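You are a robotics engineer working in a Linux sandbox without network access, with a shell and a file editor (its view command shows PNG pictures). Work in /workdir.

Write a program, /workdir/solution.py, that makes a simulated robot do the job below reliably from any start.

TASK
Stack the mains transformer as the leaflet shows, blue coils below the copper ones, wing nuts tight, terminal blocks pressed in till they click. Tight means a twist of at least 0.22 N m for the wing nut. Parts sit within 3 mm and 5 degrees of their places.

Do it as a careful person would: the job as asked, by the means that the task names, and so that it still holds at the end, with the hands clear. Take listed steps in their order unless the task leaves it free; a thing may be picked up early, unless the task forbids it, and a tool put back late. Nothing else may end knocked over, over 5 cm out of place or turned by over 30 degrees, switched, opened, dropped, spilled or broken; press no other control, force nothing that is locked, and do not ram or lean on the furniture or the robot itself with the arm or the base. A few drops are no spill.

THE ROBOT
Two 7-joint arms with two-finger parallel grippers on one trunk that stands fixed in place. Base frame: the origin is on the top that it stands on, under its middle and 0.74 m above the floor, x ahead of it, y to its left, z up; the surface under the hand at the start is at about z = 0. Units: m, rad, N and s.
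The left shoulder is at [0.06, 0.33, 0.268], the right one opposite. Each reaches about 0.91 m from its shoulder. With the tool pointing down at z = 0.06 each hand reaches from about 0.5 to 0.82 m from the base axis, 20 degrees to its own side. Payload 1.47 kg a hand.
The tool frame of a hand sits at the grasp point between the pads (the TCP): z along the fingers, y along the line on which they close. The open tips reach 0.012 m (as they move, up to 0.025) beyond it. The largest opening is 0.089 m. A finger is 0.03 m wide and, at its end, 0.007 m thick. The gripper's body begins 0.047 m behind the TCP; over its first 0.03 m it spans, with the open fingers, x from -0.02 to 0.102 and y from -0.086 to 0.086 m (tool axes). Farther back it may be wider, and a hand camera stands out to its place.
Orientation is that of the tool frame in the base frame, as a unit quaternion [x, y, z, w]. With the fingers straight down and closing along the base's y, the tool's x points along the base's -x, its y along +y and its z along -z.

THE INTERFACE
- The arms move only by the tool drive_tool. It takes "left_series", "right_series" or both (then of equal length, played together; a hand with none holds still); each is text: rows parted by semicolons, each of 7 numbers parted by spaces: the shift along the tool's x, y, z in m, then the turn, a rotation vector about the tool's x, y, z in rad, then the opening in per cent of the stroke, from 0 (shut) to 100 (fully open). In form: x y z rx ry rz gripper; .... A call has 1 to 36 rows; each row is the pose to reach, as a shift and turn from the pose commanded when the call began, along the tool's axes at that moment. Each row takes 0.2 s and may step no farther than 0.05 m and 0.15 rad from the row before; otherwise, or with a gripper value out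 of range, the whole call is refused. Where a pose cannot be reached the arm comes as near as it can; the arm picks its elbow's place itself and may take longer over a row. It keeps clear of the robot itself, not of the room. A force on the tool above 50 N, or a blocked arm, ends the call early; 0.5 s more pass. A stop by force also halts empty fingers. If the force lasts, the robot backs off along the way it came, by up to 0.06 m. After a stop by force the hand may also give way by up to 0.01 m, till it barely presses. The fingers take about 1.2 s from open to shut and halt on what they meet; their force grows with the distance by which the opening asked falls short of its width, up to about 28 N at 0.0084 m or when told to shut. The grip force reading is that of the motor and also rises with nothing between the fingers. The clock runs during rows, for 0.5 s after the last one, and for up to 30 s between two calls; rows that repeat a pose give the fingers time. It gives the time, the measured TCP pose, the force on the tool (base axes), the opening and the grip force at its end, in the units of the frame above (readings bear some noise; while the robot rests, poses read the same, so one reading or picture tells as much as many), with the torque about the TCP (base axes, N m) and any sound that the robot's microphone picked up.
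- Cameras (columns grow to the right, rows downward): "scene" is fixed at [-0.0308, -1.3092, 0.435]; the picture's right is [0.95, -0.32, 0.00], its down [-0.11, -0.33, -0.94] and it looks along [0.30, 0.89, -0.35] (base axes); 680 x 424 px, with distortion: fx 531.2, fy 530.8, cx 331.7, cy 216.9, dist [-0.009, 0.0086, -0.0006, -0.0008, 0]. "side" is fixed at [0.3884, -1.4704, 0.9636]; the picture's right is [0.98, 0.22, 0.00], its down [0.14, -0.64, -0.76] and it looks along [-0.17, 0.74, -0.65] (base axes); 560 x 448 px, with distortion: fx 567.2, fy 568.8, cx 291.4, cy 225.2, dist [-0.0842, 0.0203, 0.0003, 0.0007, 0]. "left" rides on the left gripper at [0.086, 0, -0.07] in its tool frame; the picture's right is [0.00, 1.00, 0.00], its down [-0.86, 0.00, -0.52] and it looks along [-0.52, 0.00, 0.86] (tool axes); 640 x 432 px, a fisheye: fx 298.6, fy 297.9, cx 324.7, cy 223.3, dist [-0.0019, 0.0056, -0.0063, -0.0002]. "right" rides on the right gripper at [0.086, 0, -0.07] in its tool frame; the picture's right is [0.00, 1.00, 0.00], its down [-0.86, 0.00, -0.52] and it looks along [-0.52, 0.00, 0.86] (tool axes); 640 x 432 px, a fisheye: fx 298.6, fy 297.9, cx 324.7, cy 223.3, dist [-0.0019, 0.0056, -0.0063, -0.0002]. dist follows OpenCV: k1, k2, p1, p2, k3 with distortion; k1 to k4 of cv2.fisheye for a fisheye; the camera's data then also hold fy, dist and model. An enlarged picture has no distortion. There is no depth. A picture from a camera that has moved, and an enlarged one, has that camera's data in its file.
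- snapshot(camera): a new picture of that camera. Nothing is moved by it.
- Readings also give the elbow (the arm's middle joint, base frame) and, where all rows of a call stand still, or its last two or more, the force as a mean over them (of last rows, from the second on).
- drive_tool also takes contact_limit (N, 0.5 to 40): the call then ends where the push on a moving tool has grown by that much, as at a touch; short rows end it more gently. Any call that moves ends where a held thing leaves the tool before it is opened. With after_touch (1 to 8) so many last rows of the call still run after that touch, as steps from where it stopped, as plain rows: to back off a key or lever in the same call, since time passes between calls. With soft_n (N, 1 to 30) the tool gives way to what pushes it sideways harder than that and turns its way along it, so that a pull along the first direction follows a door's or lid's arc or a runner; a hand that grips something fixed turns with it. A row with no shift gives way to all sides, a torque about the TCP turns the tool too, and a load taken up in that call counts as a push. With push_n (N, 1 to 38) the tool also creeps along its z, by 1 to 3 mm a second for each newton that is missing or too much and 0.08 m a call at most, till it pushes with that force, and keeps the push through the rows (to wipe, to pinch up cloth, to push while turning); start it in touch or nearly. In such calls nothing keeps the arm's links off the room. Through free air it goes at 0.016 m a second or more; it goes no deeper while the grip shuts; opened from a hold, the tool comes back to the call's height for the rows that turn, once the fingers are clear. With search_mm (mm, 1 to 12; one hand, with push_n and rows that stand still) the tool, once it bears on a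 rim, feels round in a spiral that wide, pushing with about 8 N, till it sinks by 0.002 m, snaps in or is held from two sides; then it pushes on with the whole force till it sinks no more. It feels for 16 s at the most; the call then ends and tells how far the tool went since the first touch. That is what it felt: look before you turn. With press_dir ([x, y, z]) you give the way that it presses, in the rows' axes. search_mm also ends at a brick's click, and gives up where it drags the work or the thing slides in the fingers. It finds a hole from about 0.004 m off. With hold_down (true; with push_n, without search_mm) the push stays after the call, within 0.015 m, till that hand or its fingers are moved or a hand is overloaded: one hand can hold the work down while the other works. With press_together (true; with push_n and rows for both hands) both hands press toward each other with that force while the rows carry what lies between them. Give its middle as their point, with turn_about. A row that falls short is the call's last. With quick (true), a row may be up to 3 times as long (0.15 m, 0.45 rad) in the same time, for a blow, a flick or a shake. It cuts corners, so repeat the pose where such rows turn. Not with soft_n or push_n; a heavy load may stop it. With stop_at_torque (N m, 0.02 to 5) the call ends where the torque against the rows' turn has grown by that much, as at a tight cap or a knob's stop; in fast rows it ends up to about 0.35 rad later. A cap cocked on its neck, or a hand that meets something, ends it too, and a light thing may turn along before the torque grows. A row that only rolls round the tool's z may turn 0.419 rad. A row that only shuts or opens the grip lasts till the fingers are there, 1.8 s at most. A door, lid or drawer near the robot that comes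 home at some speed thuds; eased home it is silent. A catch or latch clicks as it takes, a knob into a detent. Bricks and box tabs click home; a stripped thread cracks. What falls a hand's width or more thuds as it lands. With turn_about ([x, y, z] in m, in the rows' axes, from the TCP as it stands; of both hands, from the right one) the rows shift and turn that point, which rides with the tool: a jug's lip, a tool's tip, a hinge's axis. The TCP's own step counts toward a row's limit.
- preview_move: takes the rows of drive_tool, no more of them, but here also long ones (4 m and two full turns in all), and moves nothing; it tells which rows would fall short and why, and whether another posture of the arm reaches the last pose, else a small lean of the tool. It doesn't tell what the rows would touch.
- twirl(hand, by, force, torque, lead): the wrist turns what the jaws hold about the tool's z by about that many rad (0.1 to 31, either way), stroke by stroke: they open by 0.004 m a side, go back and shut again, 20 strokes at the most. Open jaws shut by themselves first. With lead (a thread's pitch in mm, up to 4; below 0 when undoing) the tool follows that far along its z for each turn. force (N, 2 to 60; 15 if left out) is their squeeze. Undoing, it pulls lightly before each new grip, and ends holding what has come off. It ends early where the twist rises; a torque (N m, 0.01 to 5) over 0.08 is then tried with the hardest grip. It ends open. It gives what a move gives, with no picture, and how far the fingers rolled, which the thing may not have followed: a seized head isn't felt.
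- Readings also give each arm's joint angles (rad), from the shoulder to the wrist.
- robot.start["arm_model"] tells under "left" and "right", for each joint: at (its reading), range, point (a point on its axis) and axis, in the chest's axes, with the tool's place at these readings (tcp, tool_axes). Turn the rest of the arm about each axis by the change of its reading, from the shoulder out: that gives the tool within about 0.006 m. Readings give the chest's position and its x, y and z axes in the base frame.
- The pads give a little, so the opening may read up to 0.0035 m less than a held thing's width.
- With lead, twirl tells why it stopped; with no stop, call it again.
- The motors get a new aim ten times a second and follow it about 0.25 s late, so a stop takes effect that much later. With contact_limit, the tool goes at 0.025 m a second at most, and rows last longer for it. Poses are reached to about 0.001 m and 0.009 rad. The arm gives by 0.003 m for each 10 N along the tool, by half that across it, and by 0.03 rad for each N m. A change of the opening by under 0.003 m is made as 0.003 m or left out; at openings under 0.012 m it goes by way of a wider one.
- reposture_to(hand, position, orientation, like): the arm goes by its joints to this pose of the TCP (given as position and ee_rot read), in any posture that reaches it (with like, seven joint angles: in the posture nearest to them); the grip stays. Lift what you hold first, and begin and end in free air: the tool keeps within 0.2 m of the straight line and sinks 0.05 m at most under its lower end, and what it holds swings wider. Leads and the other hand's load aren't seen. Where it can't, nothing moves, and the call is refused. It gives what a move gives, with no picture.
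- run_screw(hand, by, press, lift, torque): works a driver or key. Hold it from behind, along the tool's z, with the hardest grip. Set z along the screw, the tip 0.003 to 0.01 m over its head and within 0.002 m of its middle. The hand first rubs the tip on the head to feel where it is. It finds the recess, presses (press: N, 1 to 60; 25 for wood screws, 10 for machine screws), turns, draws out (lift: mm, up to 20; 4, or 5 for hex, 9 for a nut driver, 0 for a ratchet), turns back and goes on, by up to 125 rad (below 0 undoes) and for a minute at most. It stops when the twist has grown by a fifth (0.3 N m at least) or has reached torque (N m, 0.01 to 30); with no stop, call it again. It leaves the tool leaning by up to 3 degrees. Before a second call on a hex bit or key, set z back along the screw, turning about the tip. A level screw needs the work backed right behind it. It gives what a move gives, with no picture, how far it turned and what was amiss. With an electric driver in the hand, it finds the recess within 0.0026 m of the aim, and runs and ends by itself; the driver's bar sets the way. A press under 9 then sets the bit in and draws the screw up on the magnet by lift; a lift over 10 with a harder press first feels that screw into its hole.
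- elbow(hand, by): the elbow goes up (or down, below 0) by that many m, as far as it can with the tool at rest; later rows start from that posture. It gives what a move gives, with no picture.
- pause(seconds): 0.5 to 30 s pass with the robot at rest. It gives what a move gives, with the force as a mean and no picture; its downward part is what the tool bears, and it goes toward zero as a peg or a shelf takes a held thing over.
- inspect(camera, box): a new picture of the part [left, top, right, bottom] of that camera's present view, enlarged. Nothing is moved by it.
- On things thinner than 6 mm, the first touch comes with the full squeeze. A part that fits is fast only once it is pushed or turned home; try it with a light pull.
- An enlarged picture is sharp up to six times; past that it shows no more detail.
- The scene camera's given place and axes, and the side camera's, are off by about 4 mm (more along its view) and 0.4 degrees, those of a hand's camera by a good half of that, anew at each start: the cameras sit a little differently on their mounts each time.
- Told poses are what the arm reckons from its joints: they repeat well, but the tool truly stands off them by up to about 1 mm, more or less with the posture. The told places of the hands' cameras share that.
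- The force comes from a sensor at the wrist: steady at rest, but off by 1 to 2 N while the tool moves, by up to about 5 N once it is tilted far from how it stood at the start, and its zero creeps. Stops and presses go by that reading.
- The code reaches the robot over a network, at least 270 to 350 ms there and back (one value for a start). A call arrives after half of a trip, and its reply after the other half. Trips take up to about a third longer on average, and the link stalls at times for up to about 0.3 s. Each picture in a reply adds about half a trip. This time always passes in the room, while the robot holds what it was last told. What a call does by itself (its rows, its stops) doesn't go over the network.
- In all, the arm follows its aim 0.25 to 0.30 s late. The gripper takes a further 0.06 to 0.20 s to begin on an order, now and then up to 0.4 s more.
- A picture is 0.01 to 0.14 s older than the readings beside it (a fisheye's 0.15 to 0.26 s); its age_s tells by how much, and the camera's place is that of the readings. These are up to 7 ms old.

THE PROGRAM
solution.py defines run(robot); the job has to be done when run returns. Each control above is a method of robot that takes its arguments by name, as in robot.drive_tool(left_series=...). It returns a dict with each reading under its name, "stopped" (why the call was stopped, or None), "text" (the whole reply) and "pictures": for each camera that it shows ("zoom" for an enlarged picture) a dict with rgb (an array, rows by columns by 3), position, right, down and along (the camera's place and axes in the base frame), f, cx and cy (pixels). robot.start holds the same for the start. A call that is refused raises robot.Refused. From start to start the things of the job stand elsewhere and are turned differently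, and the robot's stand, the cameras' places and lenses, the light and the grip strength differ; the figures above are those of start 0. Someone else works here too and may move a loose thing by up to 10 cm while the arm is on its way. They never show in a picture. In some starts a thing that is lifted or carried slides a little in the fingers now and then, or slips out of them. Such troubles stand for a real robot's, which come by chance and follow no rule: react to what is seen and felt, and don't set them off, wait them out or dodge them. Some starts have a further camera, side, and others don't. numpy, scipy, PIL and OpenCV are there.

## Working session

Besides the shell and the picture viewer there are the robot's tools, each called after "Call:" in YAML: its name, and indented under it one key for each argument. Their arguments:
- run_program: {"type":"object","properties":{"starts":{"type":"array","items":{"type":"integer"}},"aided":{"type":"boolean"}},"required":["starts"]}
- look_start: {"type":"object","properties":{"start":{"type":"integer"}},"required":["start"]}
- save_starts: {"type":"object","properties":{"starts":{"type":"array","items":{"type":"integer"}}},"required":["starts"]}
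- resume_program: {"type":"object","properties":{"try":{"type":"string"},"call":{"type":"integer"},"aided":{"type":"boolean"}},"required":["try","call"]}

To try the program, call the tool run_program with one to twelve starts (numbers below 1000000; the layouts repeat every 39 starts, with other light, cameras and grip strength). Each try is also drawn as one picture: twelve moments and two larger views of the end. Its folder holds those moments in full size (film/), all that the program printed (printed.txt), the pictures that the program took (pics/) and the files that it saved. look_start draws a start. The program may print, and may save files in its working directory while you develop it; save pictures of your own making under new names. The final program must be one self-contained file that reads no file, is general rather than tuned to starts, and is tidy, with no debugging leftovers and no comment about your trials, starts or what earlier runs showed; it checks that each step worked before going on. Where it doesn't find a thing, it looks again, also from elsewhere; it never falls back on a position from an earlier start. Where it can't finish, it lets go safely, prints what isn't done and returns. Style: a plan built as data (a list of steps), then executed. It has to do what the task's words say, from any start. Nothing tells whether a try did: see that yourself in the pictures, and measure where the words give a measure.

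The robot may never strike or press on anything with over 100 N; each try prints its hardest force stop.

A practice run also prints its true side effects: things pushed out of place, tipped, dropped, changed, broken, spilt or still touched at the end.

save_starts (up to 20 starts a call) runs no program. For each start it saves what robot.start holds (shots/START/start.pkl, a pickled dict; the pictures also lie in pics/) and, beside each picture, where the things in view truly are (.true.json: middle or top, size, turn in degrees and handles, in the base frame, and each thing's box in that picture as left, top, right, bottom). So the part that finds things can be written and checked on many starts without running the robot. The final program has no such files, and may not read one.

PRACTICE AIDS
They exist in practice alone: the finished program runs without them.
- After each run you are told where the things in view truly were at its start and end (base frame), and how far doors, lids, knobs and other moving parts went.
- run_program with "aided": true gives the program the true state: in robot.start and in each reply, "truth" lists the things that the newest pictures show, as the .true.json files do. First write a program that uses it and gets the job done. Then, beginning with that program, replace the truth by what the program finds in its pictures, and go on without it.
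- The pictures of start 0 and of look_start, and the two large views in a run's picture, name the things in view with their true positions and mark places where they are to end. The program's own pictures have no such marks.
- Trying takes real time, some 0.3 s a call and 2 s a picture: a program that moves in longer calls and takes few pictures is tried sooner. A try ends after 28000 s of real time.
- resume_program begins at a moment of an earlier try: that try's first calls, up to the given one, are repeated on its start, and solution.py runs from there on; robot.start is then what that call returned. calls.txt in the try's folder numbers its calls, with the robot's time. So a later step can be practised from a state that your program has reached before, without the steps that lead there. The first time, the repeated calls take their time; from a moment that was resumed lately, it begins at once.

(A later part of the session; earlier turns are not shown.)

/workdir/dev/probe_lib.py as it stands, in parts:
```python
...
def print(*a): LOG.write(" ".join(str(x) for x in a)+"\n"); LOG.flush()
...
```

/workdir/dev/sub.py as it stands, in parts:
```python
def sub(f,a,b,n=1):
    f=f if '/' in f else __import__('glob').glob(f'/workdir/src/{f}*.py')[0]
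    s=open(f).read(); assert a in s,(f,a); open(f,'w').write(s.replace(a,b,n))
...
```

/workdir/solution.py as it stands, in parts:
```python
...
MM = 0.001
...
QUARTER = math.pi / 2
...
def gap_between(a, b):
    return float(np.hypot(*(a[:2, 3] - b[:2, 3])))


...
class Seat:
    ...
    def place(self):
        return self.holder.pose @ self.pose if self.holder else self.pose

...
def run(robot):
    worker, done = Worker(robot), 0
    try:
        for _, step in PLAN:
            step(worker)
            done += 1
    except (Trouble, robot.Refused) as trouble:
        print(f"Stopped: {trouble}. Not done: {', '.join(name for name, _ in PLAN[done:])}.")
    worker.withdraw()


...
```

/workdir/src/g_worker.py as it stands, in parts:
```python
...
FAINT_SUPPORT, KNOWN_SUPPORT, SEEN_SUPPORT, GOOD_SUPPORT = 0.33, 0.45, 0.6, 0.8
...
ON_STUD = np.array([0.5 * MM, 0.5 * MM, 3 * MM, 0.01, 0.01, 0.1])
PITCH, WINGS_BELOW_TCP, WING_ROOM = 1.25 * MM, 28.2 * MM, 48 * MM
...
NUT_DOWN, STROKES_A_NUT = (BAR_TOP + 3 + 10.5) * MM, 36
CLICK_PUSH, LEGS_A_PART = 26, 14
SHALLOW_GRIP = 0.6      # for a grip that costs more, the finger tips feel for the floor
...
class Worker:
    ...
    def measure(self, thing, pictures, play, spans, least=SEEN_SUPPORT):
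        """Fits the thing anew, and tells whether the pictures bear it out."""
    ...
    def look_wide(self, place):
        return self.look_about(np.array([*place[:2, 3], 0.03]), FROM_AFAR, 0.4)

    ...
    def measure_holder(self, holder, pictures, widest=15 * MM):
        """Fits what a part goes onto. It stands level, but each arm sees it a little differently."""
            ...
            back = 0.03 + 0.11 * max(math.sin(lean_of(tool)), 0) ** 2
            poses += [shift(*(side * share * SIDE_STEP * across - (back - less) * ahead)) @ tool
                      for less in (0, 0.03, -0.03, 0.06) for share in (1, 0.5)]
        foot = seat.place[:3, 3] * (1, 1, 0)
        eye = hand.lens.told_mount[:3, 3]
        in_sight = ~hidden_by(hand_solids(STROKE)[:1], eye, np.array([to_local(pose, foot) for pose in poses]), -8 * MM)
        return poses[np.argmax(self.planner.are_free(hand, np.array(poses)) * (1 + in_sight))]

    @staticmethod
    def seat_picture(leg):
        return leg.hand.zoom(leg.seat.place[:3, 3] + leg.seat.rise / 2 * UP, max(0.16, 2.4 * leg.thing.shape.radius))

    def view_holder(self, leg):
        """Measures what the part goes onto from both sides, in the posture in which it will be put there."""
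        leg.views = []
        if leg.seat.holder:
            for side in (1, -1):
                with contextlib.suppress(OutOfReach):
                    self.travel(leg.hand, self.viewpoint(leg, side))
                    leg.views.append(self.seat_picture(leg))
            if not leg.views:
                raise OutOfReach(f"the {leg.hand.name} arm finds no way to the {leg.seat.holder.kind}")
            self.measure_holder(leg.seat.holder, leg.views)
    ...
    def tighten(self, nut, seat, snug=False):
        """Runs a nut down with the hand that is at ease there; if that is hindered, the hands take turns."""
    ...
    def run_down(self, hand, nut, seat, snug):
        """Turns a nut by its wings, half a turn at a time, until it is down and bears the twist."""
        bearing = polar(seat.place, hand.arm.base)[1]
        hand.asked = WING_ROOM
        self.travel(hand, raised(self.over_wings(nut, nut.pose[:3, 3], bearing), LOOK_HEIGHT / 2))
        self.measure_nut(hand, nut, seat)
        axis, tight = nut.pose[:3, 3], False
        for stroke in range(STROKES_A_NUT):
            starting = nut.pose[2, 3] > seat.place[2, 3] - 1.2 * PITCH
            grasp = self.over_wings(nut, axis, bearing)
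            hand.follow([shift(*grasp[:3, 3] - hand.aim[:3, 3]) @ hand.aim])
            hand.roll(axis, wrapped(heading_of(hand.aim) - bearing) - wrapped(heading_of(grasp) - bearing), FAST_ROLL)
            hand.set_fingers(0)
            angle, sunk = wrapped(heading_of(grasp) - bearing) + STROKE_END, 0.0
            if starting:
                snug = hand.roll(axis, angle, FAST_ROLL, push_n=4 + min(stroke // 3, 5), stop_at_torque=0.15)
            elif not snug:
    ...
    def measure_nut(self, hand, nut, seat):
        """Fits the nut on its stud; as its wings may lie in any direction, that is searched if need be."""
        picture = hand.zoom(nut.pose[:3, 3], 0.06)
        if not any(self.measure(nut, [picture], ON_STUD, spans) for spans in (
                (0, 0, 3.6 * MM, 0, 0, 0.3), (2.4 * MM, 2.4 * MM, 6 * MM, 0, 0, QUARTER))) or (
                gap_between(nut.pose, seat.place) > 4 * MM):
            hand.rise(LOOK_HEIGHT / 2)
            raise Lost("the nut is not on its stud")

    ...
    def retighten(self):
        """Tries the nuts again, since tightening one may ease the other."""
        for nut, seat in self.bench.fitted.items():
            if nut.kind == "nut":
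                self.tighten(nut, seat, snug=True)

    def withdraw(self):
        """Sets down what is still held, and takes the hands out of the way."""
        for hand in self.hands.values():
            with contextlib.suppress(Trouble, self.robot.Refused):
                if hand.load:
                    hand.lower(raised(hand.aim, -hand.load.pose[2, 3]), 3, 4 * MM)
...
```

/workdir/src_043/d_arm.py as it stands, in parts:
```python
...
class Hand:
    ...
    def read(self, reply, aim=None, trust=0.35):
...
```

```bash
cd /workdir && python3 - <<'E'
exec(open('/workdir/dev/sub.py').read())
sub('g','CLICK_PUSH, LEGS_A_PART = 26, 14','CLICK_PUSH, LEGS_A_PART = 26, 24')
sub('g','''        if not any(self.measure(nut, [picture], ON_STUD, spans) for spans in (
                (0, 0, 3.6 * MM, 0, 0, 0.3), (2.4 * MM, 2.4 * MM, 6 * MM, 0, 0, QUARTER))) or (
                gap_between(nut.pose, seat.place) > 4 * MM):
''','''        least = KNOWN_SUPPORT if self.has_caught(nut, seat) else SEEN_SUPPORT
        seen = (self.measure(nut, [picture], ON_STUD, (0, 0, 3.6 * MM, 0, 0, 0.3))
                or self.measure(nut, [picture], ON_STUD, (2.4 * MM, 2.4 * MM, 6 * MM, 0, 0, QUARTER), least))
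        if not seen or gap_between(nut.pose, seat.place) > 4 * MM:
''')
sub('g','starting = nut.pose[2, 3] > seat.place[2, 3] - 1.2 * PITCH','starting = not self.has_caught(nut, seat)')
sub('g','''    @staticmethod
    def twist(hand, axis):''','''    @staticmethod
    def has_caught(nut, seat):
        """Whether the nut has sunk far enough to be on the thread."""
        return nut.pose[2, 3] < seat.place[2, 3] - 1.2 * PITCH

    @staticmethod
    def twist(hand, axis):''')
sub('g','''            if nut.kind == "nut":
                self.tighten(nut, seat, snug=True)
''','''            if nut.kind == "nut":
                try:
                    self.tighten(nut, seat, snug=True)
                except Lost as trouble:
                    print(f"{trouble}; looking for the core")
                    self.measure_holder(seat.holder, self.look_wide(seat.holder.pose), 0.11)
                    self.tighten(nut, seat, snug=True)
''')
sub('h','''    except (Trouble, robot.Refused) as trouble:
''','''    except Exception as trouble:      # whatever stops the work, the hands must still let go and come clear
''')
E
grep -n "class Trouble" -A28 src/d_arm.py; sed -n 270,297p src/g_worker.py; python3 build.py hooks && python3 -c "import ast;ast.parse(open('solution.py').read())"
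```

```text
        height = max(seat.rise + LOOK_HEIGHT / 2, STUD_TOP * MM + 0.03 - seat.place[2, 3])
        above = raised(leg.end, max(height * (seat.holder.kind != "board"), 0.045))
        ahead, across = unit(np.cross(above[:3, Y], -UP)), above[:3, Y]
        for tool in (above @ turn(Y, -share * lean_of(above)) for share in (0, 0.35, 0.7, 1)):
            back = 0.03 + 0.11 * max(math.sin(lean_of(tool)), 0) ** 2
            poses += [shift(*(side * share * SIDE_STEP * across - (back - less) * ahead)) @ tool
                      for less in (0, 0.03, -0.03, 0.06) for share in (1, 0.5)]
        foot = seat.place[:3, 3] * (1, 1, 0)
        eye = hand.lens.told_mount[:3, 3]
        in_sight = ~hidden_by(hand_solids(STROKE)[:1], eye, np.array([to_local(pose, foot) for pose in poses]), -8 * MM)
        return poses[np.argmax(self.planner.are_free(hand, np.array(poses)) * (1 + in_sight))]

    @staticmethod
    def seat_picture(leg):
        return leg.hand.zoom(leg.seat.place[:3, 3] + leg.seat.rise / 2 * UP, max(0.16, 2.4 * leg.thing.shape.radius))

    def view_holder(self, leg):
        """Measures what the part goes onto from both sides, in the posture in which it will be put there."""
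        leg.views = []
        if leg.seat.holder:
            for side in (1, -1):
                with contextlib.suppress(OutOfReach):
                    self.travel(leg.hand, self.viewpoint(leg, side))
                    leg.views.append(self.seat_picture(leg))
            if not leg.views:
                raise OutOfReach(f"the {leg.hand.name} arm finds no way to the {leg.seat.holder.kind}")
            self.measure_holder(leg.seat.holder, leg.views)

2537 lines
```

Call:
run_program:
  starts: [20,21,22,23,24,25,26,27,28,59,62,65]

```text
start 20: the program ran to its end; ended at 1219 s after 450 calls; force stops 0; side effects: none; picture: runs/044_start20/film.png
truly, at the start (base frame, m): transformer core middle [0.321, -0.059, 0.075], turned -99.0 degrees; iron yoke middle [0.359, 0.239, 0.012], turned -100.0 degrees; clamp bar middle [0.177, -0.036, 0.016], turned -70.0 degrees; fibre spacer middle [0.208, 0.202, 0.02], turned -90.0 degrees; primary coil middle [0.127, 0.129, 0.014], turned 94.0 degrees; fibre spacer middle [0.208, 0.118, 0.02], turned -90.0 degrees; secondary coil middle [0.338, -0.465, 0.014], turned -93.0 degrees; stud sleeve middle [0.305, -0.215, 0.057], turned -88.0 degrees; steel washer middle [0.175, -0.221, 0.02], turned -88.0 degrees; fibre spacer middle [0.292, 0.202, 0.02], turned -90.0 degrees; primary coil middle [0.223, 0.28, 0.014], turned -109.0 degrees; fibre spacer middle [0.292, 0.118, 0.02], turned -90.0 degrees; secondary coil middle [-0.004, -0.163, 0.014], turned 146.0 degrees; stud sleeve middle [0.31, -0.335, 0.057], turned -88.0 degrees; steel washer middle [0.18, -0.341, 0.02], turned -88.0 degrees; wing nut middle [0.253, -0.365, 0.018], turned -80.0 degrees
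truly, at the end (base frame, m): transformer core middle [0.321, -0.059, 0.075], turned -99.0 degrees; iron yoke middle [0.359, 0.239, 0.012], turned -100.0 degrees; clamp bar middle [0.177, -0.036, 0.016], turned -70.0 degrees; fibre spacer middle [0.315, -0.097, 0.071], turned -99.0 degrees; primary coil middle [0.327, -0.021, 0.054], turned 171.0 degrees; fibre spacer middle [0.315, -0.096, 0.037], turned 81.0 degrees; secondary coil middle [0.338, -0.465, 0.014], turned -93.0 degrees; stud sleeve middle [0.305, -0.215, 0.057], turned -88.0 degrees; steel washer middle [0.175, -0.221, 0.02], turned -88.0 degrees; fibre spacer middle [0.327, -0.022, 0.071], turned -9.0 degrees; primary coil middle [0.315, -0.097, 0.054], turned -9.0 degrees; fibre spacer middle [0.327, -0.022, 0.037], turned -99.0 degrees; secondary coil middle [-0.089, -0.145, 0.014], turned 160.0 degrees; stud sleeve middle [0.31, -0.335, 0.057], turned -88.0 degrees; steel washer middle [0.18, -0.341, 0.02], turned -88.0 degrees; wing nut middle [0.253, -0.365, 0.018], turned -80.0 degrees
the fingers did not close on the copper coil; trying again
the copper coil is not where it was; looking for it
Stopped: a copper coil is nowhere to be seen. Not done: copper coil, copper coil, yoke, sleeve, sleeve, bar, washer, washer, nut, nut, tightening the nuts, terminal, terminal.

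start 21: the program ran to its end; ended at 1974 s after 930 calls; force stops 0; side effects: none; picture: runs/044_start21/film.png
truly, at the start (base frame, m): transformer core middle [0.319, 0.046, 0.075], turned -89.0 degrees; iron yoke middle [0.425, 0.004, 0.012], turned 93.0 degrees; clamp bar middle [0.187, 0.108, 0.016], turned -71.0 degrees; fibre spacer middle [0.377, 0.288, 0.02], turned -94.0 degrees; primary coil middle [0.251, 0.262, 0.014], turned -78.0 degrees; fibre spacer middle [0.371, 0.204, 0.02], turned -94.0 degrees; secondary coil middle [0.11, -0.125, 0.014], turned 79.0 degrees; stud sleeve middle [0.387, -0.113, 0.057], turned -92.0 degrees; steel washer middle [0.257, -0.109, 0.02], turned -92.0 degrees; fibre spacer middle [0.461, 0.282, 0.02], turned -94.0 degrees; primary coil middle [0.439, 0.43, 0.014], turned 38.0 degrees; fibre spacer middle [0.455, 0.198, 0.02], turned -94.0 degrees; secondary coil middle [0.468, -0.161, 0.014], turned 119.0 degrees; stud sleeve middle [0.383, -0.233, 0.057], turned -92.0 degrees; steel washer middle [0.253, -0.229, 0.02], turned -92.0 degrees; wing nut middle [0.189, -0.346, 0.008], turned -18.0 degrees
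truly, at the end (base frame, m): transformer core middle [0.319, 0.046, 0.075], turned -89.0 degrees; iron yoke middle [0.32, 0.047, 0.115], turned 91.0 degrees; clamp bar middle [0.319, 0.047, 0.131], turned -89.0 degrees; fibre spacer middle [0.319, 0.084, 0.071], turned -179.0 degrees; primary coil middle [0.318, 0.084, 0.054], turned -89.0 degrees; fibre spacer middle [0.319, 0.084, 0.037], turned -89.0 degrees; secondary coil middle [0.321, 0.008, 0.088], turned 1.0 degrees; stud sleeve middle [0.318, 0.127, 0.081], turned -57.0 degrees; steel washer middle [0.318, 0.127, 0.137], turned -138.0 degrees; fibre spacer middle [0.321, 0.008, 0.071], turned -88.0 degrees; primary coil middle [0.32, 0.009, 0.054], turned -89.0 degrees; fibre spacer middle [0.321, 0.009, 0.037], turned -89.0 degrees; secondary coil middle [0.319, 0.084, 0.088], turned 92.0 degrees; stud sleeve middle [0.321, -0.036, 0.081], turned -65.0 degrees; steel washer middle [0.321, -0.035, 0.137], turned -152.0 degrees; wing nut middle [0.321, -0.035, 0.149], turned 173.0 degrees
the nut lies a little differently; trying again
the right arm finds no way there; trying again
the terminal lies a little differently; trying again
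the terminal lies a little differently; trying again

start 22: the program ran to its end; ended at 3466 s after 1362 calls; force stops 0; side effects: none; picture: runs/044_start22/film.png
truly, at the start (base frame, m): transformer core middle [0.332, -0.096, 0.075], turned -88.0 degrees; iron yoke middle [0.467, -0.096, 0.012], turned 60.0 degrees; clamp bar middle [0.229, -0.069, 0.016], turned -75.0 degrees; fibre spacer middle [0.186, 0.219, 0.02], turned -68.0 degrees; primary coil middle [0.38, 0.266, 0.014], turned -81.0 degrees; fibre spacer middle [0.218, 0.141, 0.02], turned -68.0 degrees; secondary coil middle [0.529, -0.418, 0.014], turned 27.0 degrees; stud sleeve middle [0.385, -0.24, 0.057], turned -90.0 degrees; steel washer middle [0.255, -0.24, 0.02], turned -90.0 degrees; fibre spacer middle [0.264, 0.25, 0.02], turned -68.0 degrees; primary coil middle [0.46, 0.04, 0.014], turned 131.0 degrees; fibre spacer middle [0.296, 0.173, 0.02], turned -68.0 degrees; secondary coil middle [0.506, -0.319, 0.014], turned -142.0 degrees; stud sleeve middle [0.385, -0.36, 0.057], turned -90.0 degrees; steel washer middle [0.255, -0.36, 0.02], turned -90.0 degrees; wing nut middle [0.141, -0.046, 0.008], turned -170.0 degrees
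truly, at the end (base frame, m): transformer core middle [0.332, -0.096, 0.075], turned -88.0 degrees; iron yoke middle [0.333, -0.095, 0.115], turned 92.0 degrees; clamp bar middle [0.332, -0.096, 0.131], turned -88.0 degrees; fibre spacer middle [0.331, -0.058, 0.071], turned -178.0 degrees; primary coil middle [0.333, -0.134, 0.054], turned -178.0 degrees; fibre spacer middle [0.331, -0.057, 0.037], turned -88.0 degrees; secondary coil middle [0.334, -0.133, 0.088], turned 92.0 degrees; stud sleeve middle [0.33, -0.015, 0.081], turned -62.0 degrees; steel washer middle [0.33, -0.015, 0.137], turned -149.0 degrees; fibre spacer middle [0.333, -0.134, 0.071], turned -88.0 degrees; primary coil middle [0.332, -0.058, 0.054], turned -178.0 degrees; fibre spacer middle [0.334, -0.134, 0.037], turned -178.0 degrees; secondary coil middle [0.331, -0.058, 0.088], turned -178.0 degrees; stud sleeve middle [0.335, -0.177, 0.081], turned -58.0 degrees; steel washer middle [0.335, -0.176, 0.137], turned -36.0 degrees; wing nut middle [0.33, -0.015, 0.149], turned 173.0 degrees
the nut lies a little differently; trying again
no hand can take the terminal as it seems to lie; looking for it
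the right arm finds no way there; trying again
the terminal slipped from the fingers; looking for it
no hand can take the terminal as it seems to lie; looking for it
no hand can take the terminal as it seems to lie; looking for it
no hand can take the terminal as it seems to lie; looking for it
no hand can take the terminal as it seems to lie; looking for it
no hand can take the terminal as it seems to lie; looking for it
no hand can take the terminal as it seems to lie; looking for it
no hand can take the terminal as it seems to lie; looking for it
no hand can take the terminal as it seems to lie; looking for it
no hand can take the terminal as it seems to lie; looking for it
no hand can take the terminal as it seems to lie; looking for it
no hand can take the terminal as it seems to lie; looking for it
no hand can take the terminal as it seems to lie; looking for it
no hand can take the terminal as it seems to lie; looking for it
no hand can take the terminal as it seems to lie; looking for it
no hand can take the terminal as it seems to lie; looking for it
no hand can take the terminal as it seems to lie; looking for it
no hand can take the terminal as it seems to lie; looking for it
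no hand can take the terminal as it seems to lie; looking for it
no hand can take the terminal as it seems to lie; looking for it
no hand can take the terminal as it seems to lie; looking for it
no hand can take the terminal as it seems to lie; looking for it
Stopped: the terminal did not get to its place. Not done: terminal, terminal.

start 23: the program ran to its end; ended at 2678 s after 1166 calls; force stops 0; side effects: none; picture: runs/044_start23/film.png
truly, at the start (base frame, m): transformer core middle [0.273, 0.012, 0.075], turned -85.0 degrees; iron yoke middle [0.225, 0.362, 0.012], turned -178.0 degrees; clamp bar middle [0.151, -0.016, 0.016], turned -95.0 degrees; fibre spacer middle [0.169, 0.293, 0.02], turned -87.0 degrees; primary coil middle [0.052, 0.203, 0.014], turned -16.0 degrees; fibre spacer middle [0.173, 0.209, 0.02], turned -87.0 degrees; secondary coil middle [-0.035, -0.202, 0.014], turned -115.0 degrees; stud sleeve middle [0.335, -0.19, 0.057], turned -90.0 degrees; steel washer middle [0.205, -0.19, 0.02], turned -90.0 degrees; fibre spacer middle [0.253, 0.298, 0.02], turned -87.0 degrees; primary coil middle [0.391, 0.197, 0.014], turned 129.0 degrees; fibre spacer middle [0.257, 0.214, 0.02], turned -87.0 degrees; secondary coil middle [0.287, -0.398, 0.014], turned -14.0 degrees; stud sleeve middle [0.335, -0.31, 0.057], turned -90.0 degrees; steel washer middle [0.205, -0.31, 0.02], turned -90.0 degrees; wing nut middle [0.277, -0.493, 0.008], turned -177.0 degrees
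truly, at the end (base frame, m): transformer core middle [0.273, 0.012, 0.075], turned -86.0 degrees; iron yoke middle [0.272, 0.014, 0.115], turned 95.0 degrees; clamp bar middle [0.272, 0.012, 0.131], turned -86.0 degrees; fibre spacer middle [0.276, -0.026, 0.071], turned -176.0 degrees; primary coil middle [0.276, -0.026, 0.054], turned -175.0 degrees; fibre spacer middle [0.276, -0.026, 0.037], turned -85.0 degrees; secondary coil middle [0.269, 0.05, 0.088], turned 94.0 degrees; stud sleeve middle [0.266, 0.093, 0.081], turned -53.0 degrees; steel washer middle [0.267, 0.093, 0.137], turned -132.0 degrees; fibre spacer middle [0.269, 0.051, 0.071], turned -86.0 degrees; primary coil middle [0.269, 0.05, 0.054], turned -175.0 degrees; fibre spacer middle [0.27, 0.05, 0.037], turned -86.0 degrees; secondary coil middle [0.276, -0.026, 0.088], turned 4.0 degrees; stud sleeve middle [0.279, -0.069, 0.081], turned -41.0 degrees; steel washer middle [0.279, -0.069, 0.137], turned -170.0 degrees; wing nut middle [0.279, -0.068, 0.149], turned -2.0 degrees
the blue coil is not where it was; looking for it
the blue coil slipped from the fingers; looking for it
the left arm finds no way there; trying again
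the copper coil slipped from the fingers; looking for it
the terminal lies a little differently; trying again
the terminal lies a little differently; trying again

start 24: the program ran to its end; ended at 3568 s after 1434 calls; force stops 1, the hardest at 50 N; side effects: none; picture: runs/044_start24/film.png
truly, at the start (base frame, m): transformer core middle [0.405, 0.013, 0.075], turned -92.0 degrees; iron yoke middle [0.189, 0.399, 0.012], turned 130.0 degrees; clamp bar middle [0.195, 0.063, 0.016], turned -101.0 degrees; fibre spacer middle [0.327, 0.321, 0.02], turned -104.0 degrees; primary coil middle [0.395, 0.457, 0.014], turned -160.0 degrees; fibre spacer middle [0.307, 0.24, 0.02], turned -104.0 degrees; secondary coil middle [0.159, -0.39, 0.014], turned 107.0 degrees; stud sleeve middle [0.379, -0.156, 0.057], turned -92.0 degrees; steel washer middle [0.249, -0.151, 0.02], turned -92.0 degrees; fibre spacer middle [0.409, 0.3, 0.02], turned -104.0 degrees; primary coil middle [0.146, 0.268, 0.014], turned 161.0 degrees; fibre spacer middle [0.388, 0.219, 0.02], turned -104.0 degrees; secondary coil middle [0.408, -0.37, 0.014], turned 23.0 degrees; stud sleeve middle [0.374, -0.276, 0.057], turned -92.0 degrees; steel washer middle [0.244, -0.271, 0.02], turned -92.0 degrees; wing nut middle [0.329, -0.368, 0.008], turned 159.0 degrees
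truly, at the end (base frame, m): transformer core middle [0.405, 0.013, 0.075], turned -92.0 degrees; iron yoke middle [0.406, 0.013, 0.115], turned 88.0 degrees; clamp bar middle [0.406, 0.014, 0.131], turned -92.0 degrees; fibre spacer middle [0.405, -0.025, 0.071], turned 178.0 degrees; primary coil middle [0.404, -0.025, 0.054], turned 88.0 degrees; fibre spacer middle [0.405, -0.025, 0.037], turned 88.0 degrees; secondary coil middle [0.405, -0.025, 0.088], turned -92.0 degrees; stud sleeve middle [0.407, 0.093, 0.081], turned -62.0 degrees; steel washer middle [0.408, 0.094, 0.137], turned -97.0 degrees; fibre spacer middle [0.407, 0.051, 0.071], turned 179.0 degrees; primary coil middle [0.406, 0.05, 0.054], turned -91.0 degrees; fibre spacer middle [0.407, 0.05, 0.037], turned -91.0 degrees; secondary coil middle [0.407, 0.051, 0.088], turned 89.0 degrees; stud sleeve middle [0.403, -0.069, 0.081], turned -70.0 degrees; steel washer middle [0.403, -0.069, 0.137], turned -117.0 degrees; wing nut middle [0.403, -0.068, 0.149], turned 79.0 degrees
the left arm met something on its way; trying again
the nut lies a little differently; trying again
the nut is not seen in the fingers; trying again
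the nut is not seen in the fingers; trying again
the nut slipped from the fingers; looking for it
the nut slipped from the fingers; looking for it
the nut is not seen where it was put; looking for it
the fingers did not close on the nut; trying again
the nut slipped from the fingers; looking for it
the fingers did not close on the nut; trying again
the fingers did not close on the nut; trying again
the fingers did not close on the nut; trying again
the fingers did not close on the nut; trying again
the fingers did not close on the nut; trying again
the nut is not where it was; looking for it
the fingers did not close on the nut; trying again
the nut is not where it was; looking for it
the fingers did not close on the nut; trying again
the nut lies a little differently; trying again
the fingers did not close on the nut; trying again
the nut slipped from the fingers; looking for it
the terminal lies a little differently; trying again
the terminal slipped from the fingers; looking for it
the terminal lies a little differently; trying again
the terminal lies a little differently; trying again
the terminal lies a little differently; trying again

start 25: the program ran to its end; ended at 1892 s after 889 calls; force stops 0; side effects: none; picture: runs/044_start25/film.png
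truly, at the start (base frame, m): transformer core middle [0.339, -0.059, 0.075], turned -97.0 degrees; iron yoke middle [0.158, 0.193, 0.012], turned -99.0 degrees; clamp bar middle [0.216, -0.037, 0.016], turned -86.0 degrees; fibre spacer middle [0.337, 0.2, 0.02], turned -99.0 degrees; primary coil middle [0.224, 0.316, 0.014], turned -62.0 degrees; fibre spacer middle [0.324, 0.117, 0.02], turned -99.0 degrees; secondary coil middle [0.423, -0.48, 0.014], turned 16.0 degrees; stud sleeve middle [0.313, -0.241, 0.057], turned -94.0 degrees; steel washer middle [0.183, -0.232, 0.02], turned -94.0 degrees; fibre spacer middle [0.42, 0.187, 0.02], turned -99.0 degrees; primary coil middle [0.335, 0.332, 0.014], turned 31.0 degrees; fibre spacer middle [0.406, 0.104, 0.02], turned -99.0 degrees; secondary coil middle [0.47, -0.381, 0.014], turned 74.0 degrees; stud sleeve middle [0.305, -0.361, 0.057], turned -94.0 degrees; steel washer middle [0.175, -0.352, 0.02], turned -94.0 degrees; wing nut middle [0.478, -0.013, 0.008], turned 144.0 degrees
truly, at the end (base frame, m): transformer core middle [0.339, -0.059, 0.075], turned -97.0 degrees; iron yoke middle [0.34, -0.059, 0.115], turned -98.0 degrees; clamp bar middle [0.339, -0.059, 0.131], turned -98.0 degrees; fibre spacer middle [0.344, -0.021, 0.071], turned -98.0 degrees; primary coil middle [0.334, -0.097, 0.054], turned 82.0 degrees; fibre spacer middle [0.345, -0.021, 0.037], turned -98.0 degrees; secondary coil middle [0.334, -0.097, 0.088], turned 82.0 degrees; stud sleeve middle [0.35, 0.021, 0.081], turned -85.0 degrees; steel washer middle [0.35, 0.021, 0.137], turned -146.0 degrees; fibre spacer middle [0.334, -0.098, 0.071], turned 173.0 degrees; primary coil middle [0.344, -0.022, 0.054], turned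 82.0 degrees; fibre spacer middle [0.335, -0.097, 0.037], turned 172.0 degrees; secondary coil middle [0.344, -0.021, 0.088], turned 173.0 degrees; stud sleeve middle [0.328, -0.139, 0.081], turned -57.0 degrees; steel washer middle [0.329, -0.139, 0.137], turned -38.0 degrees; wing nut middle [0.349, 0.021, 0.149], turned 19.0 degrees
the terminal lies a little differently; trying again

start 26: the program ran to its end; ended at 1915 s after 922 calls; force stops 0; side effects: none; picture: runs/044_start26/film.png
truly, at the start (base frame, m): transformer core middle [0.344, -0.337, 0.075], turned 87.0 degrees; iron yoke middle [0.452, -0.113, 0.012], turned -114.0 degrees; clamp bar middle [0.23, -0.346, 0.016], turned -108.0 degrees; fibre spacer middle [0.256, -0.054, 0.02], turned -81.0 degrees; primary coil middle [0.126, 0.07, 0.014], turned 128.0 degrees; fibre spacer middle [0.269, -0.137, 0.02], turned -81.0 degrees; secondary coil middle [0.073, -0.483, 0.014], turned 94.0 degrees; stud sleeve middle [0.355, -0.504, 0.057], turned -79.0 degrees; steel washer middle [0.228, -0.529, 0.02], turned -79.0 degrees; fibre spacer middle [0.339, -0.041, 0.02], turned -81.0 degrees; primary coil middle [0.172, -0.072, 0.014], turned -165.0 degrees; fibre spacer middle [0.352, -0.124, 0.02], turned -81.0 degrees; secondary coil middle [0.506, -0.584, 0.014], turned 13.0 degrees; stud sleeve middle [0.378, -0.622, 0.057], turned -79.0 degrees; steel washer middle [0.25, -0.647, 0.02], turned -79.0 degrees; wing nut middle [0.465, -0.416, 0.008], turned -72.0 degrees
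truly, at the end (base frame, m): transformer core middle [0.344, -0.337, 0.075], turned 87.0 degrees; iron yoke middle [0.344, -0.337, 0.115], turned -93.0 degrees; clamp bar middle [0.344, -0.337, 0.131], turned -93.0 degrees; fibre spacer middle [0.343, -0.375, 0.071], turned 87.0 degrees; primary coil middle [0.342, -0.375, 0.054], turned -3.0 degrees; fibre spacer middle [0.342, -0.375, 0.037], turned 177.0 degrees; secondary coil middle [0.342, -0.375, 0.088], turned -93.0 degrees; stud sleeve middle [0.349, -0.257, 0.081], turned -38.0 degrees; steel washer middle [0.349, -0.257, 0.137], turned -66.0 degrees; fibre spacer middle [0.347, -0.299, 0.071], turned -3.0 degrees; primary coil middle [0.346, -0.299, 0.054], turned 176.0 degrees; fibre spacer middle [0.347, -0.299, 0.037], turned -3.0 degrees; secondary coil middle [0.347, -0.299, 0.088], turned -3.0 degrees; stud sleeve middle [0.339, -0.419, 0.081], turned -52.0 degrees; steel washer middle [0.339, -0.418, 0.137], turned -84.0 degrees; wing nut middle [0.349, -0.256, 0.149], turned -106.0 degrees
the bar slipped from the fingers; looking for it
the terminal lies a little differently; trying again

start 27: the program ran to its end; ended at 2012 s after 915 calls; force stops 0; side effects: none; picture: runs/044_start27/film.png
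truly, at the start (base frame, m): transformer core middle [0.325, -0.246, 0.075], turned -93.0 degrees; iron yoke middle [0.404, 0.122, 0.012], turned -124.0 degrees; clamp bar middle [0.206, -0.201, 0.016], turned -100.0 degrees; fibre spacer middle [0.319, 0.006, 0.02], turned -89.0 degrees; primary coil middle [0.155, -0.005, 0.014], turned -79.0 degrees; fibre spacer middle [0.32, -0.078, 0.02], turned -89.0 degrees; secondary coil middle [0.502, -0.688, 0.014], turned -92.0 degrees; stud sleeve middle [0.391, -0.471, 0.057], turned -97.0 degrees; steel washer middle [0.262, -0.454, 0.02], turned -97.0 degrees; fibre spacer middle [0.403, 0.007, 0.02], turned -89.0 degrees; primary coil middle [0.229, 0.117, 0.014], turned -98.0 degrees; fibre spacer middle [0.404, -0.077, 0.02], turned -89.0 degrees; secondary coil middle [0.158, -0.522, 0.014], turned -109.0 degrees; stud sleeve middle [0.375, -0.59, 0.057], turned -97.0 degrees; steel washer middle [0.246, -0.573, 0.02], turned -97.0 degrees; wing nut middle [0.18, -0.367, 0.008], turned 87.0 degrees
truly, at the end (base frame, m): transformer core middle [0.325, -0.246, 0.075], turned -93.0 degrees; iron yoke middle [0.325, -0.247, 0.115], turned 87.0 degrees; clamp bar middle [0.325, -0.247, 0.131], turned 87.0 degrees; fibre spacer middle [0.327, -0.209, 0.071], turned -93.0 degrees; primary coil middle [0.327, -0.208, 0.054], turned -3.0 degrees; fibre spacer middle [0.328, -0.209, 0.037], turned -93.0 degrees; secondary coil middle [0.324, -0.285, 0.088], turned -3.0 degrees; stud sleeve middle [0.329, -0.166, 0.081], turned -40.0 degrees; steel washer middle [0.33, -0.165, 0.137], turned -41.0 degrees; fibre spacer middle [0.323, -0.285, 0.071], turned 177.0 degrees; primary coil middle [0.324, -0.284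, 0.054], turned 87.0 degrees; fibre spacer middle [0.324, -0.285, 0.037], turned -93.0 degrees; secondary coil middle [0.327, -0.209, 0.088], turned -93.0 degrees; stud sleeve middle [0.321, -0.327, 0.081], turned -55.0 degrees; steel washer middle [0.321, -0.327, 0.137], turned -84.0 degrees; wing nut middle [0.321, -0.327, 0.149], turned -40.0 degrees
the terminal slipped from the fingers; looking for it
the terminal lies a little differently; trying again
the terminal lies a little differently; trying again

start 28: the program ran to its end; ended at 2144 s after 985 calls; force stops 0; side effects: none; picture: runs/044_start28/film.png
truly, at the start (base frame, m): transformer core middle [0.419, 0.02, 0.075], turned -115.0 degrees; iron yoke middle [0.432, 0.267, 0.012], turned -76.0 degrees; clamp bar middle [0.275, 0.083, 0.016], turned -82.0 degrees; fibre spacer middle [0.214, 0.326, 0.02], turned -98.0 degrees; primary coil middle [0.298, 0.482, 0.014], turned 21.0 degrees; fibre spacer middle [0.203, 0.243, 0.02], turned -98.0 degrees; secondary coil middle [0.229, -0.364, 0.014], turned -138.0 degrees; stud sleeve middle [0.369, -0.141, 0.057], turned -87.0 degrees; steel washer middle [0.239, -0.148, 0.02], turned -87.0 degrees; fibre spacer middle [0.298, 0.315, 0.02], turned -98.0 degrees; primary coil middle [0.532, 0.429, 0.014], turned -36.0 degrees; fibre spacer middle [0.287, 0.232, 0.02], turned -98.0 degrees; secondary coil middle [0.481, -0.327, 0.014], turned 100.0 degrees; stud sleeve middle [0.376, -0.261, 0.057], turned -87.0 degrees; steel washer middle [0.246, -0.268, 0.02], turned -87.0 degrees; wing nut middle [0.461, -0.176, 0.008], turned -143.0 degrees
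truly, at the end (base frame, m): transformer core middle [0.419, 0.02, 0.075], turned -115.0 degrees; iron yoke middle [0.419, 0.02, 0.115], turned -115.0 degrees; clamp bar middle [0.419, 0.02, 0.131], turned -116.0 degrees; fibre spacer middle [0.403, -0.014, 0.071], turned -25.0 degrees; primary coil middle [0.403, -0.014, 0.054], turned 155.0 degrees; fibre spacer middle [0.403, -0.015, 0.037], turned -115.0 degrees; secondary coil middle [0.403, -0.015, 0.088], turned -115.0 degrees; stud sleeve middle [0.453, 0.093, 0.081], turned -64.0 degrees; steel washer middle [0.453, 0.093, 0.137], turned -110.0 degrees; fibre spacer middle [0.435, 0.055, 0.071], turned -116.0 degrees; primary coil middle [0.435, 0.055, 0.054], turned -25.0 degrees; fibre spacer middle [0.435, 0.054, 0.037], turned -115.0 degrees; secondary coil middle [0.435, 0.054, 0.088], turned 155.0 degrees; stud sleeve middle [0.384, -0.054, 0.081], turned -70.0 degrees; steel washer middle [0.384, -0.053, 0.137], turned -143.0 degrees; wing nut middle [0.453, 0.093, 0.149], turned -94.0 degrees
the fingers did not close on the blue coil; trying again
the blue coil is not where it was; looking for it
the terminal lies a little differently; trying again
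the terminal slipped from the fingers; looking for it
the terminal lies a little differently; trying again

start 59: the program ran to its end; ended at 2162 s after 963 calls; force stops 0; side effects: none; picture: runs/044_start59/film.png
truly, at the start (base frame, m): transformer core middle [0.321, -0.059, 0.075], turned -99.0 degrees; iron yoke middle [0.359, 0.239, 0.012], turned -100.0 degrees; clamp bar middle [0.177, -0.036, 0.016], turned -70.0 degrees; fibre spacer middle [0.208, 0.202, 0.02], turned -90.0 degrees; primary coil middle [0.127, 0.129, 0.014], turned 94.0 degrees; fibre spacer middle [0.208, 0.118, 0.02], turned -90.0 degrees; secondary coil middle [0.338, -0.465, 0.014], turned -93.0 degrees; stud sleeve middle [0.305, -0.215, 0.057], turned -88.0 degrees; steel washer middle [0.175, -0.221, 0.02], turned -88.0 degrees; fibre spacer middle [0.292, 0.202, 0.02], turned -90.0 degrees; primary coil middle [0.223, 0.28, 0.014], turned -109.0 degrees; fibre spacer middle [0.292, 0.118, 0.02], turned -90.0 degrees; secondary coil middle [-0.004, -0.163, 0.014], turned 146.0 degrees; stud sleeve middle [0.31, -0.335, 0.057], turned -88.0 degrees; steel washer middle [0.18, -0.341, 0.02], turned -88.0 degrees; wing nut middle [0.253, -0.365, 0.018], turned -80.0 degrees
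truly, at the end (base frame, m): transformer core middle [0.32, -0.059, 0.075], turned -99.0 degrees; iron yoke middle [0.321, -0.059, 0.115], turned -99.0 degrees; clamp bar middle [0.319, -0.06, 0.131], turned -99.0 degrees; fibre spacer middle [0.314, -0.096, 0.071], turned -99.0 degrees; primary coil middle [0.326, -0.022, 0.054], turned 171.0 degrees; fibre spacer middle [0.314, -0.096, 0.037], turned 82.0 degrees; secondary coil middle [0.315, -0.097, 0.088], turned -9.0 degrees; stud sleeve middle [0.333, 0.021, 0.081], turned -79.0 degrees; steel washer middle [0.333, 0.02, 0.137], turned -125.0 degrees; fibre spacer middle [0.326, -0.022, 0.071], turned -8.0 degrees; primary coil middle [0.315, -0.097, 0.054], turned -9.0 degrees; fibre spacer middle [0.326, -0.022, 0.037], turned -99.0 degrees; secondary coil middle [0.326, -0.021, 0.088], turned -8.0 degrees; stud sleeve middle [0.308, -0.14, 0.081], turned -51.0 degrees; steel washer middle [0.308, -0.139, 0.137], turned -51.0 degrees; wing nut middle [0.333, 0.021, 0.149], turned -76.0 degrees
the left arm finds no way there; trying again
the nut lies a little differently; trying again
the terminal lies a little differently; trying again
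the terminal lies a little differently; trying again

start 62: the program ran to its end; ended at 2208 s after 833 calls; force stops 0; side effects: none; picture: runs/044_start62/film.png
truly, at the start (base frame, m): transformer core middle [0.273, 0.012, 0.075], turned -85.0 degrees; iron yoke middle [0.225, 0.362, 0.012], turned -178.0 degrees; clamp bar middle [0.151, -0.016, 0.016], turned -95.0 degrees; fibre spacer middle [0.169, 0.293, 0.02], turned -87.0 degrees; primary coil middle [0.052, 0.203, 0.014], turned -16.0 degrees; fibre spacer middle [0.173, 0.209, 0.02], turned -87.0 degrees; secondary coil middle [-0.035, -0.202, 0.014], turned -115.0 degrees; stud sleeve middle [0.335, -0.19, 0.057], turned -90.0 degrees; steel washer middle [0.205, -0.19, 0.02], turned -90.0 degrees; fibre spacer middle [0.253, 0.298, 0.02], turned -87.0 degrees; primary coil middle [0.391, 0.197, 0.014], turned 129.0 degrees; fibre spacer middle [0.257, 0.214, 0.02], turned -87.0 degrees; secondary coil middle [0.287, -0.398, 0.014], turned -14.0 degrees; stud sleeve middle [0.335, -0.31, 0.057], turned -90.0 degrees; steel washer middle [0.205, -0.31, 0.02], turned -90.0 degrees; wing nut middle [0.277, -0.493, 0.008], turned -177.0 degrees
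truly, at the end (base frame, m): transformer core middle [0.273, 0.012, 0.075], turned -85.0 degrees; iron yoke middle [0.273, 0.013, 0.116], turned 94.0 degrees; clamp bar middle [0.272, 0.012, 0.132], turned -86.0 degrees; fibre spacer middle [0.276, -0.026, 0.071], turned -175.0 degrees; primary coil middle [0.276, -0.025, 0.054], turned -176.0 degrees; fibre spacer middle [0.275, -0.025, 0.037], turned -86.0 degrees; secondary coil middle [0.27, 0.05, 0.088], turned 95.0 degrees; stud sleeve middle [0.267, 0.093, 0.081], turned -81.0 degrees; steel washer middle [0.267, 0.093, 0.137], turned -146.0 degrees; fibre spacer middle [0.27, 0.051, 0.071], turned -85.0 degrees; primary coil middle [0.27, 0.05, 0.054], turned -175.0 degrees; fibre spacer middle [0.27, 0.051, 0.037], turned -86.0 degrees; secondary coil middle [0.276, -0.025, 0.088], turned -176.0 degrees; stud sleeve middle [0.279, -0.069, 0.081], turned -41.0 degrees; steel washer middle [0.279, -0.068, 0.137], turned -168.0 degrees; wing nut middle [0.277, -0.493, 0.008], turned -177.0 degrees
the left arm finds no way there; trying again
the fingers did not close on the nut; trying again
the nut lies a little differently; trying again
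the nut slipped from the fingers; looking for it
Stopped: a nut is nowhere to be seen. Not done: nut, nut, tightening the nuts, terminal, terminal.

start 65: the program ran to its end; ended at 2218 s after 989 calls; force stops 0; side effects: none; picture: runs/044_start65/film.png
truly, at the start (base frame, m): transformer core middle [0.344, -0.337, 0.075], turned 87.0 degrees; iron yoke middle [0.452, -0.113, 0.012], turned -114.0 degrees; clamp bar middle [0.23, -0.346, 0.016], turned -108.0 degrees; fibre spacer middle [0.256, -0.054, 0.02], turned -81.0 degrees; primary coil middle [0.126, 0.07, 0.014], turned 128.0 degrees; fibre spacer middle [0.269, -0.137, 0.02], turned -81.0 degrees; secondary coil middle [0.073, -0.483, 0.014], turned 94.0 degrees; stud sleeve middle [0.355, -0.504, 0.057], turned -79.0 degrees; steel washer middle [0.228, -0.529, 0.02], turned -79.0 degrees; fibre spacer middle [0.339, -0.041, 0.02], turned -81.0 degrees; primary coil middle [0.172, -0.072, 0.014], turned -165.0 degrees; fibre spacer middle [0.352, -0.124, 0.02], turned -81.0 degrees; secondary coil middle [0.506, -0.584, 0.014], turned 13.0 degrees; stud sleeve middle [0.378, -0.622, 0.057], turned -79.0 degrees; steel washer middle [0.25, -0.647, 0.02], turned -79.0 degrees; wing nut middle [0.465, -0.416, 0.008], turned -72.0 degrees
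truly, at the end (base frame, m): transformer core middle [0.344, -0.337, 0.075], turned 87.0 degrees; iron yoke middle [0.344, -0.337, 0.115], turned -93.0 degrees; clamp bar middle [0.344, -0.337, 0.131], turned -93.0 degrees; fibre spacer middle [0.342, -0.374, 0.071], turned 87.0 degrees; primary coil middle [0.342, -0.375, 0.054], turned -3.0 degrees; fibre spacer middle [0.343, -0.374, 0.037], turned 177.0 degrees; secondary coil middle [0.342, -0.375, 0.088], turned -94.0 degrees; stud sleeve middle [0.349, -0.256, 0.081], turned -38.0 degrees; steel washer middle [0.349, -0.256, 0.137], turned -68.0 degrees; fibre spacer middle [0.347, -0.299, 0.071], turned -3.0 degrees; primary coil middle [0.347, -0.299, 0.054], turned 177.0 degrees; fibre spacer middle [0.346, -0.3, 0.037], turned -3.0 degrees; secondary coil middle [0.346, -0.299, 0.088], turned -3.0 degrees; stud sleeve middle [0.339, -0.419, 0.081], turned -52.0 degrees; steel washer middle [0.339, -0.418, 0.137], turned -98.0 degrees; wing nut middle [0.348, -0.256, 0.149], turned -109.0 degrees
the spacer is not seen in the fingers; trying again
the spacer slipped from the fingers; looking for it
the copper coil slipped from the fingers; looking for it
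the yoke slipped from the fingers; looking for it
the nut slipped from the fingers; looking for it
the terminal lies a little differently; trying again
the terminal lies a little differently; trying again
```

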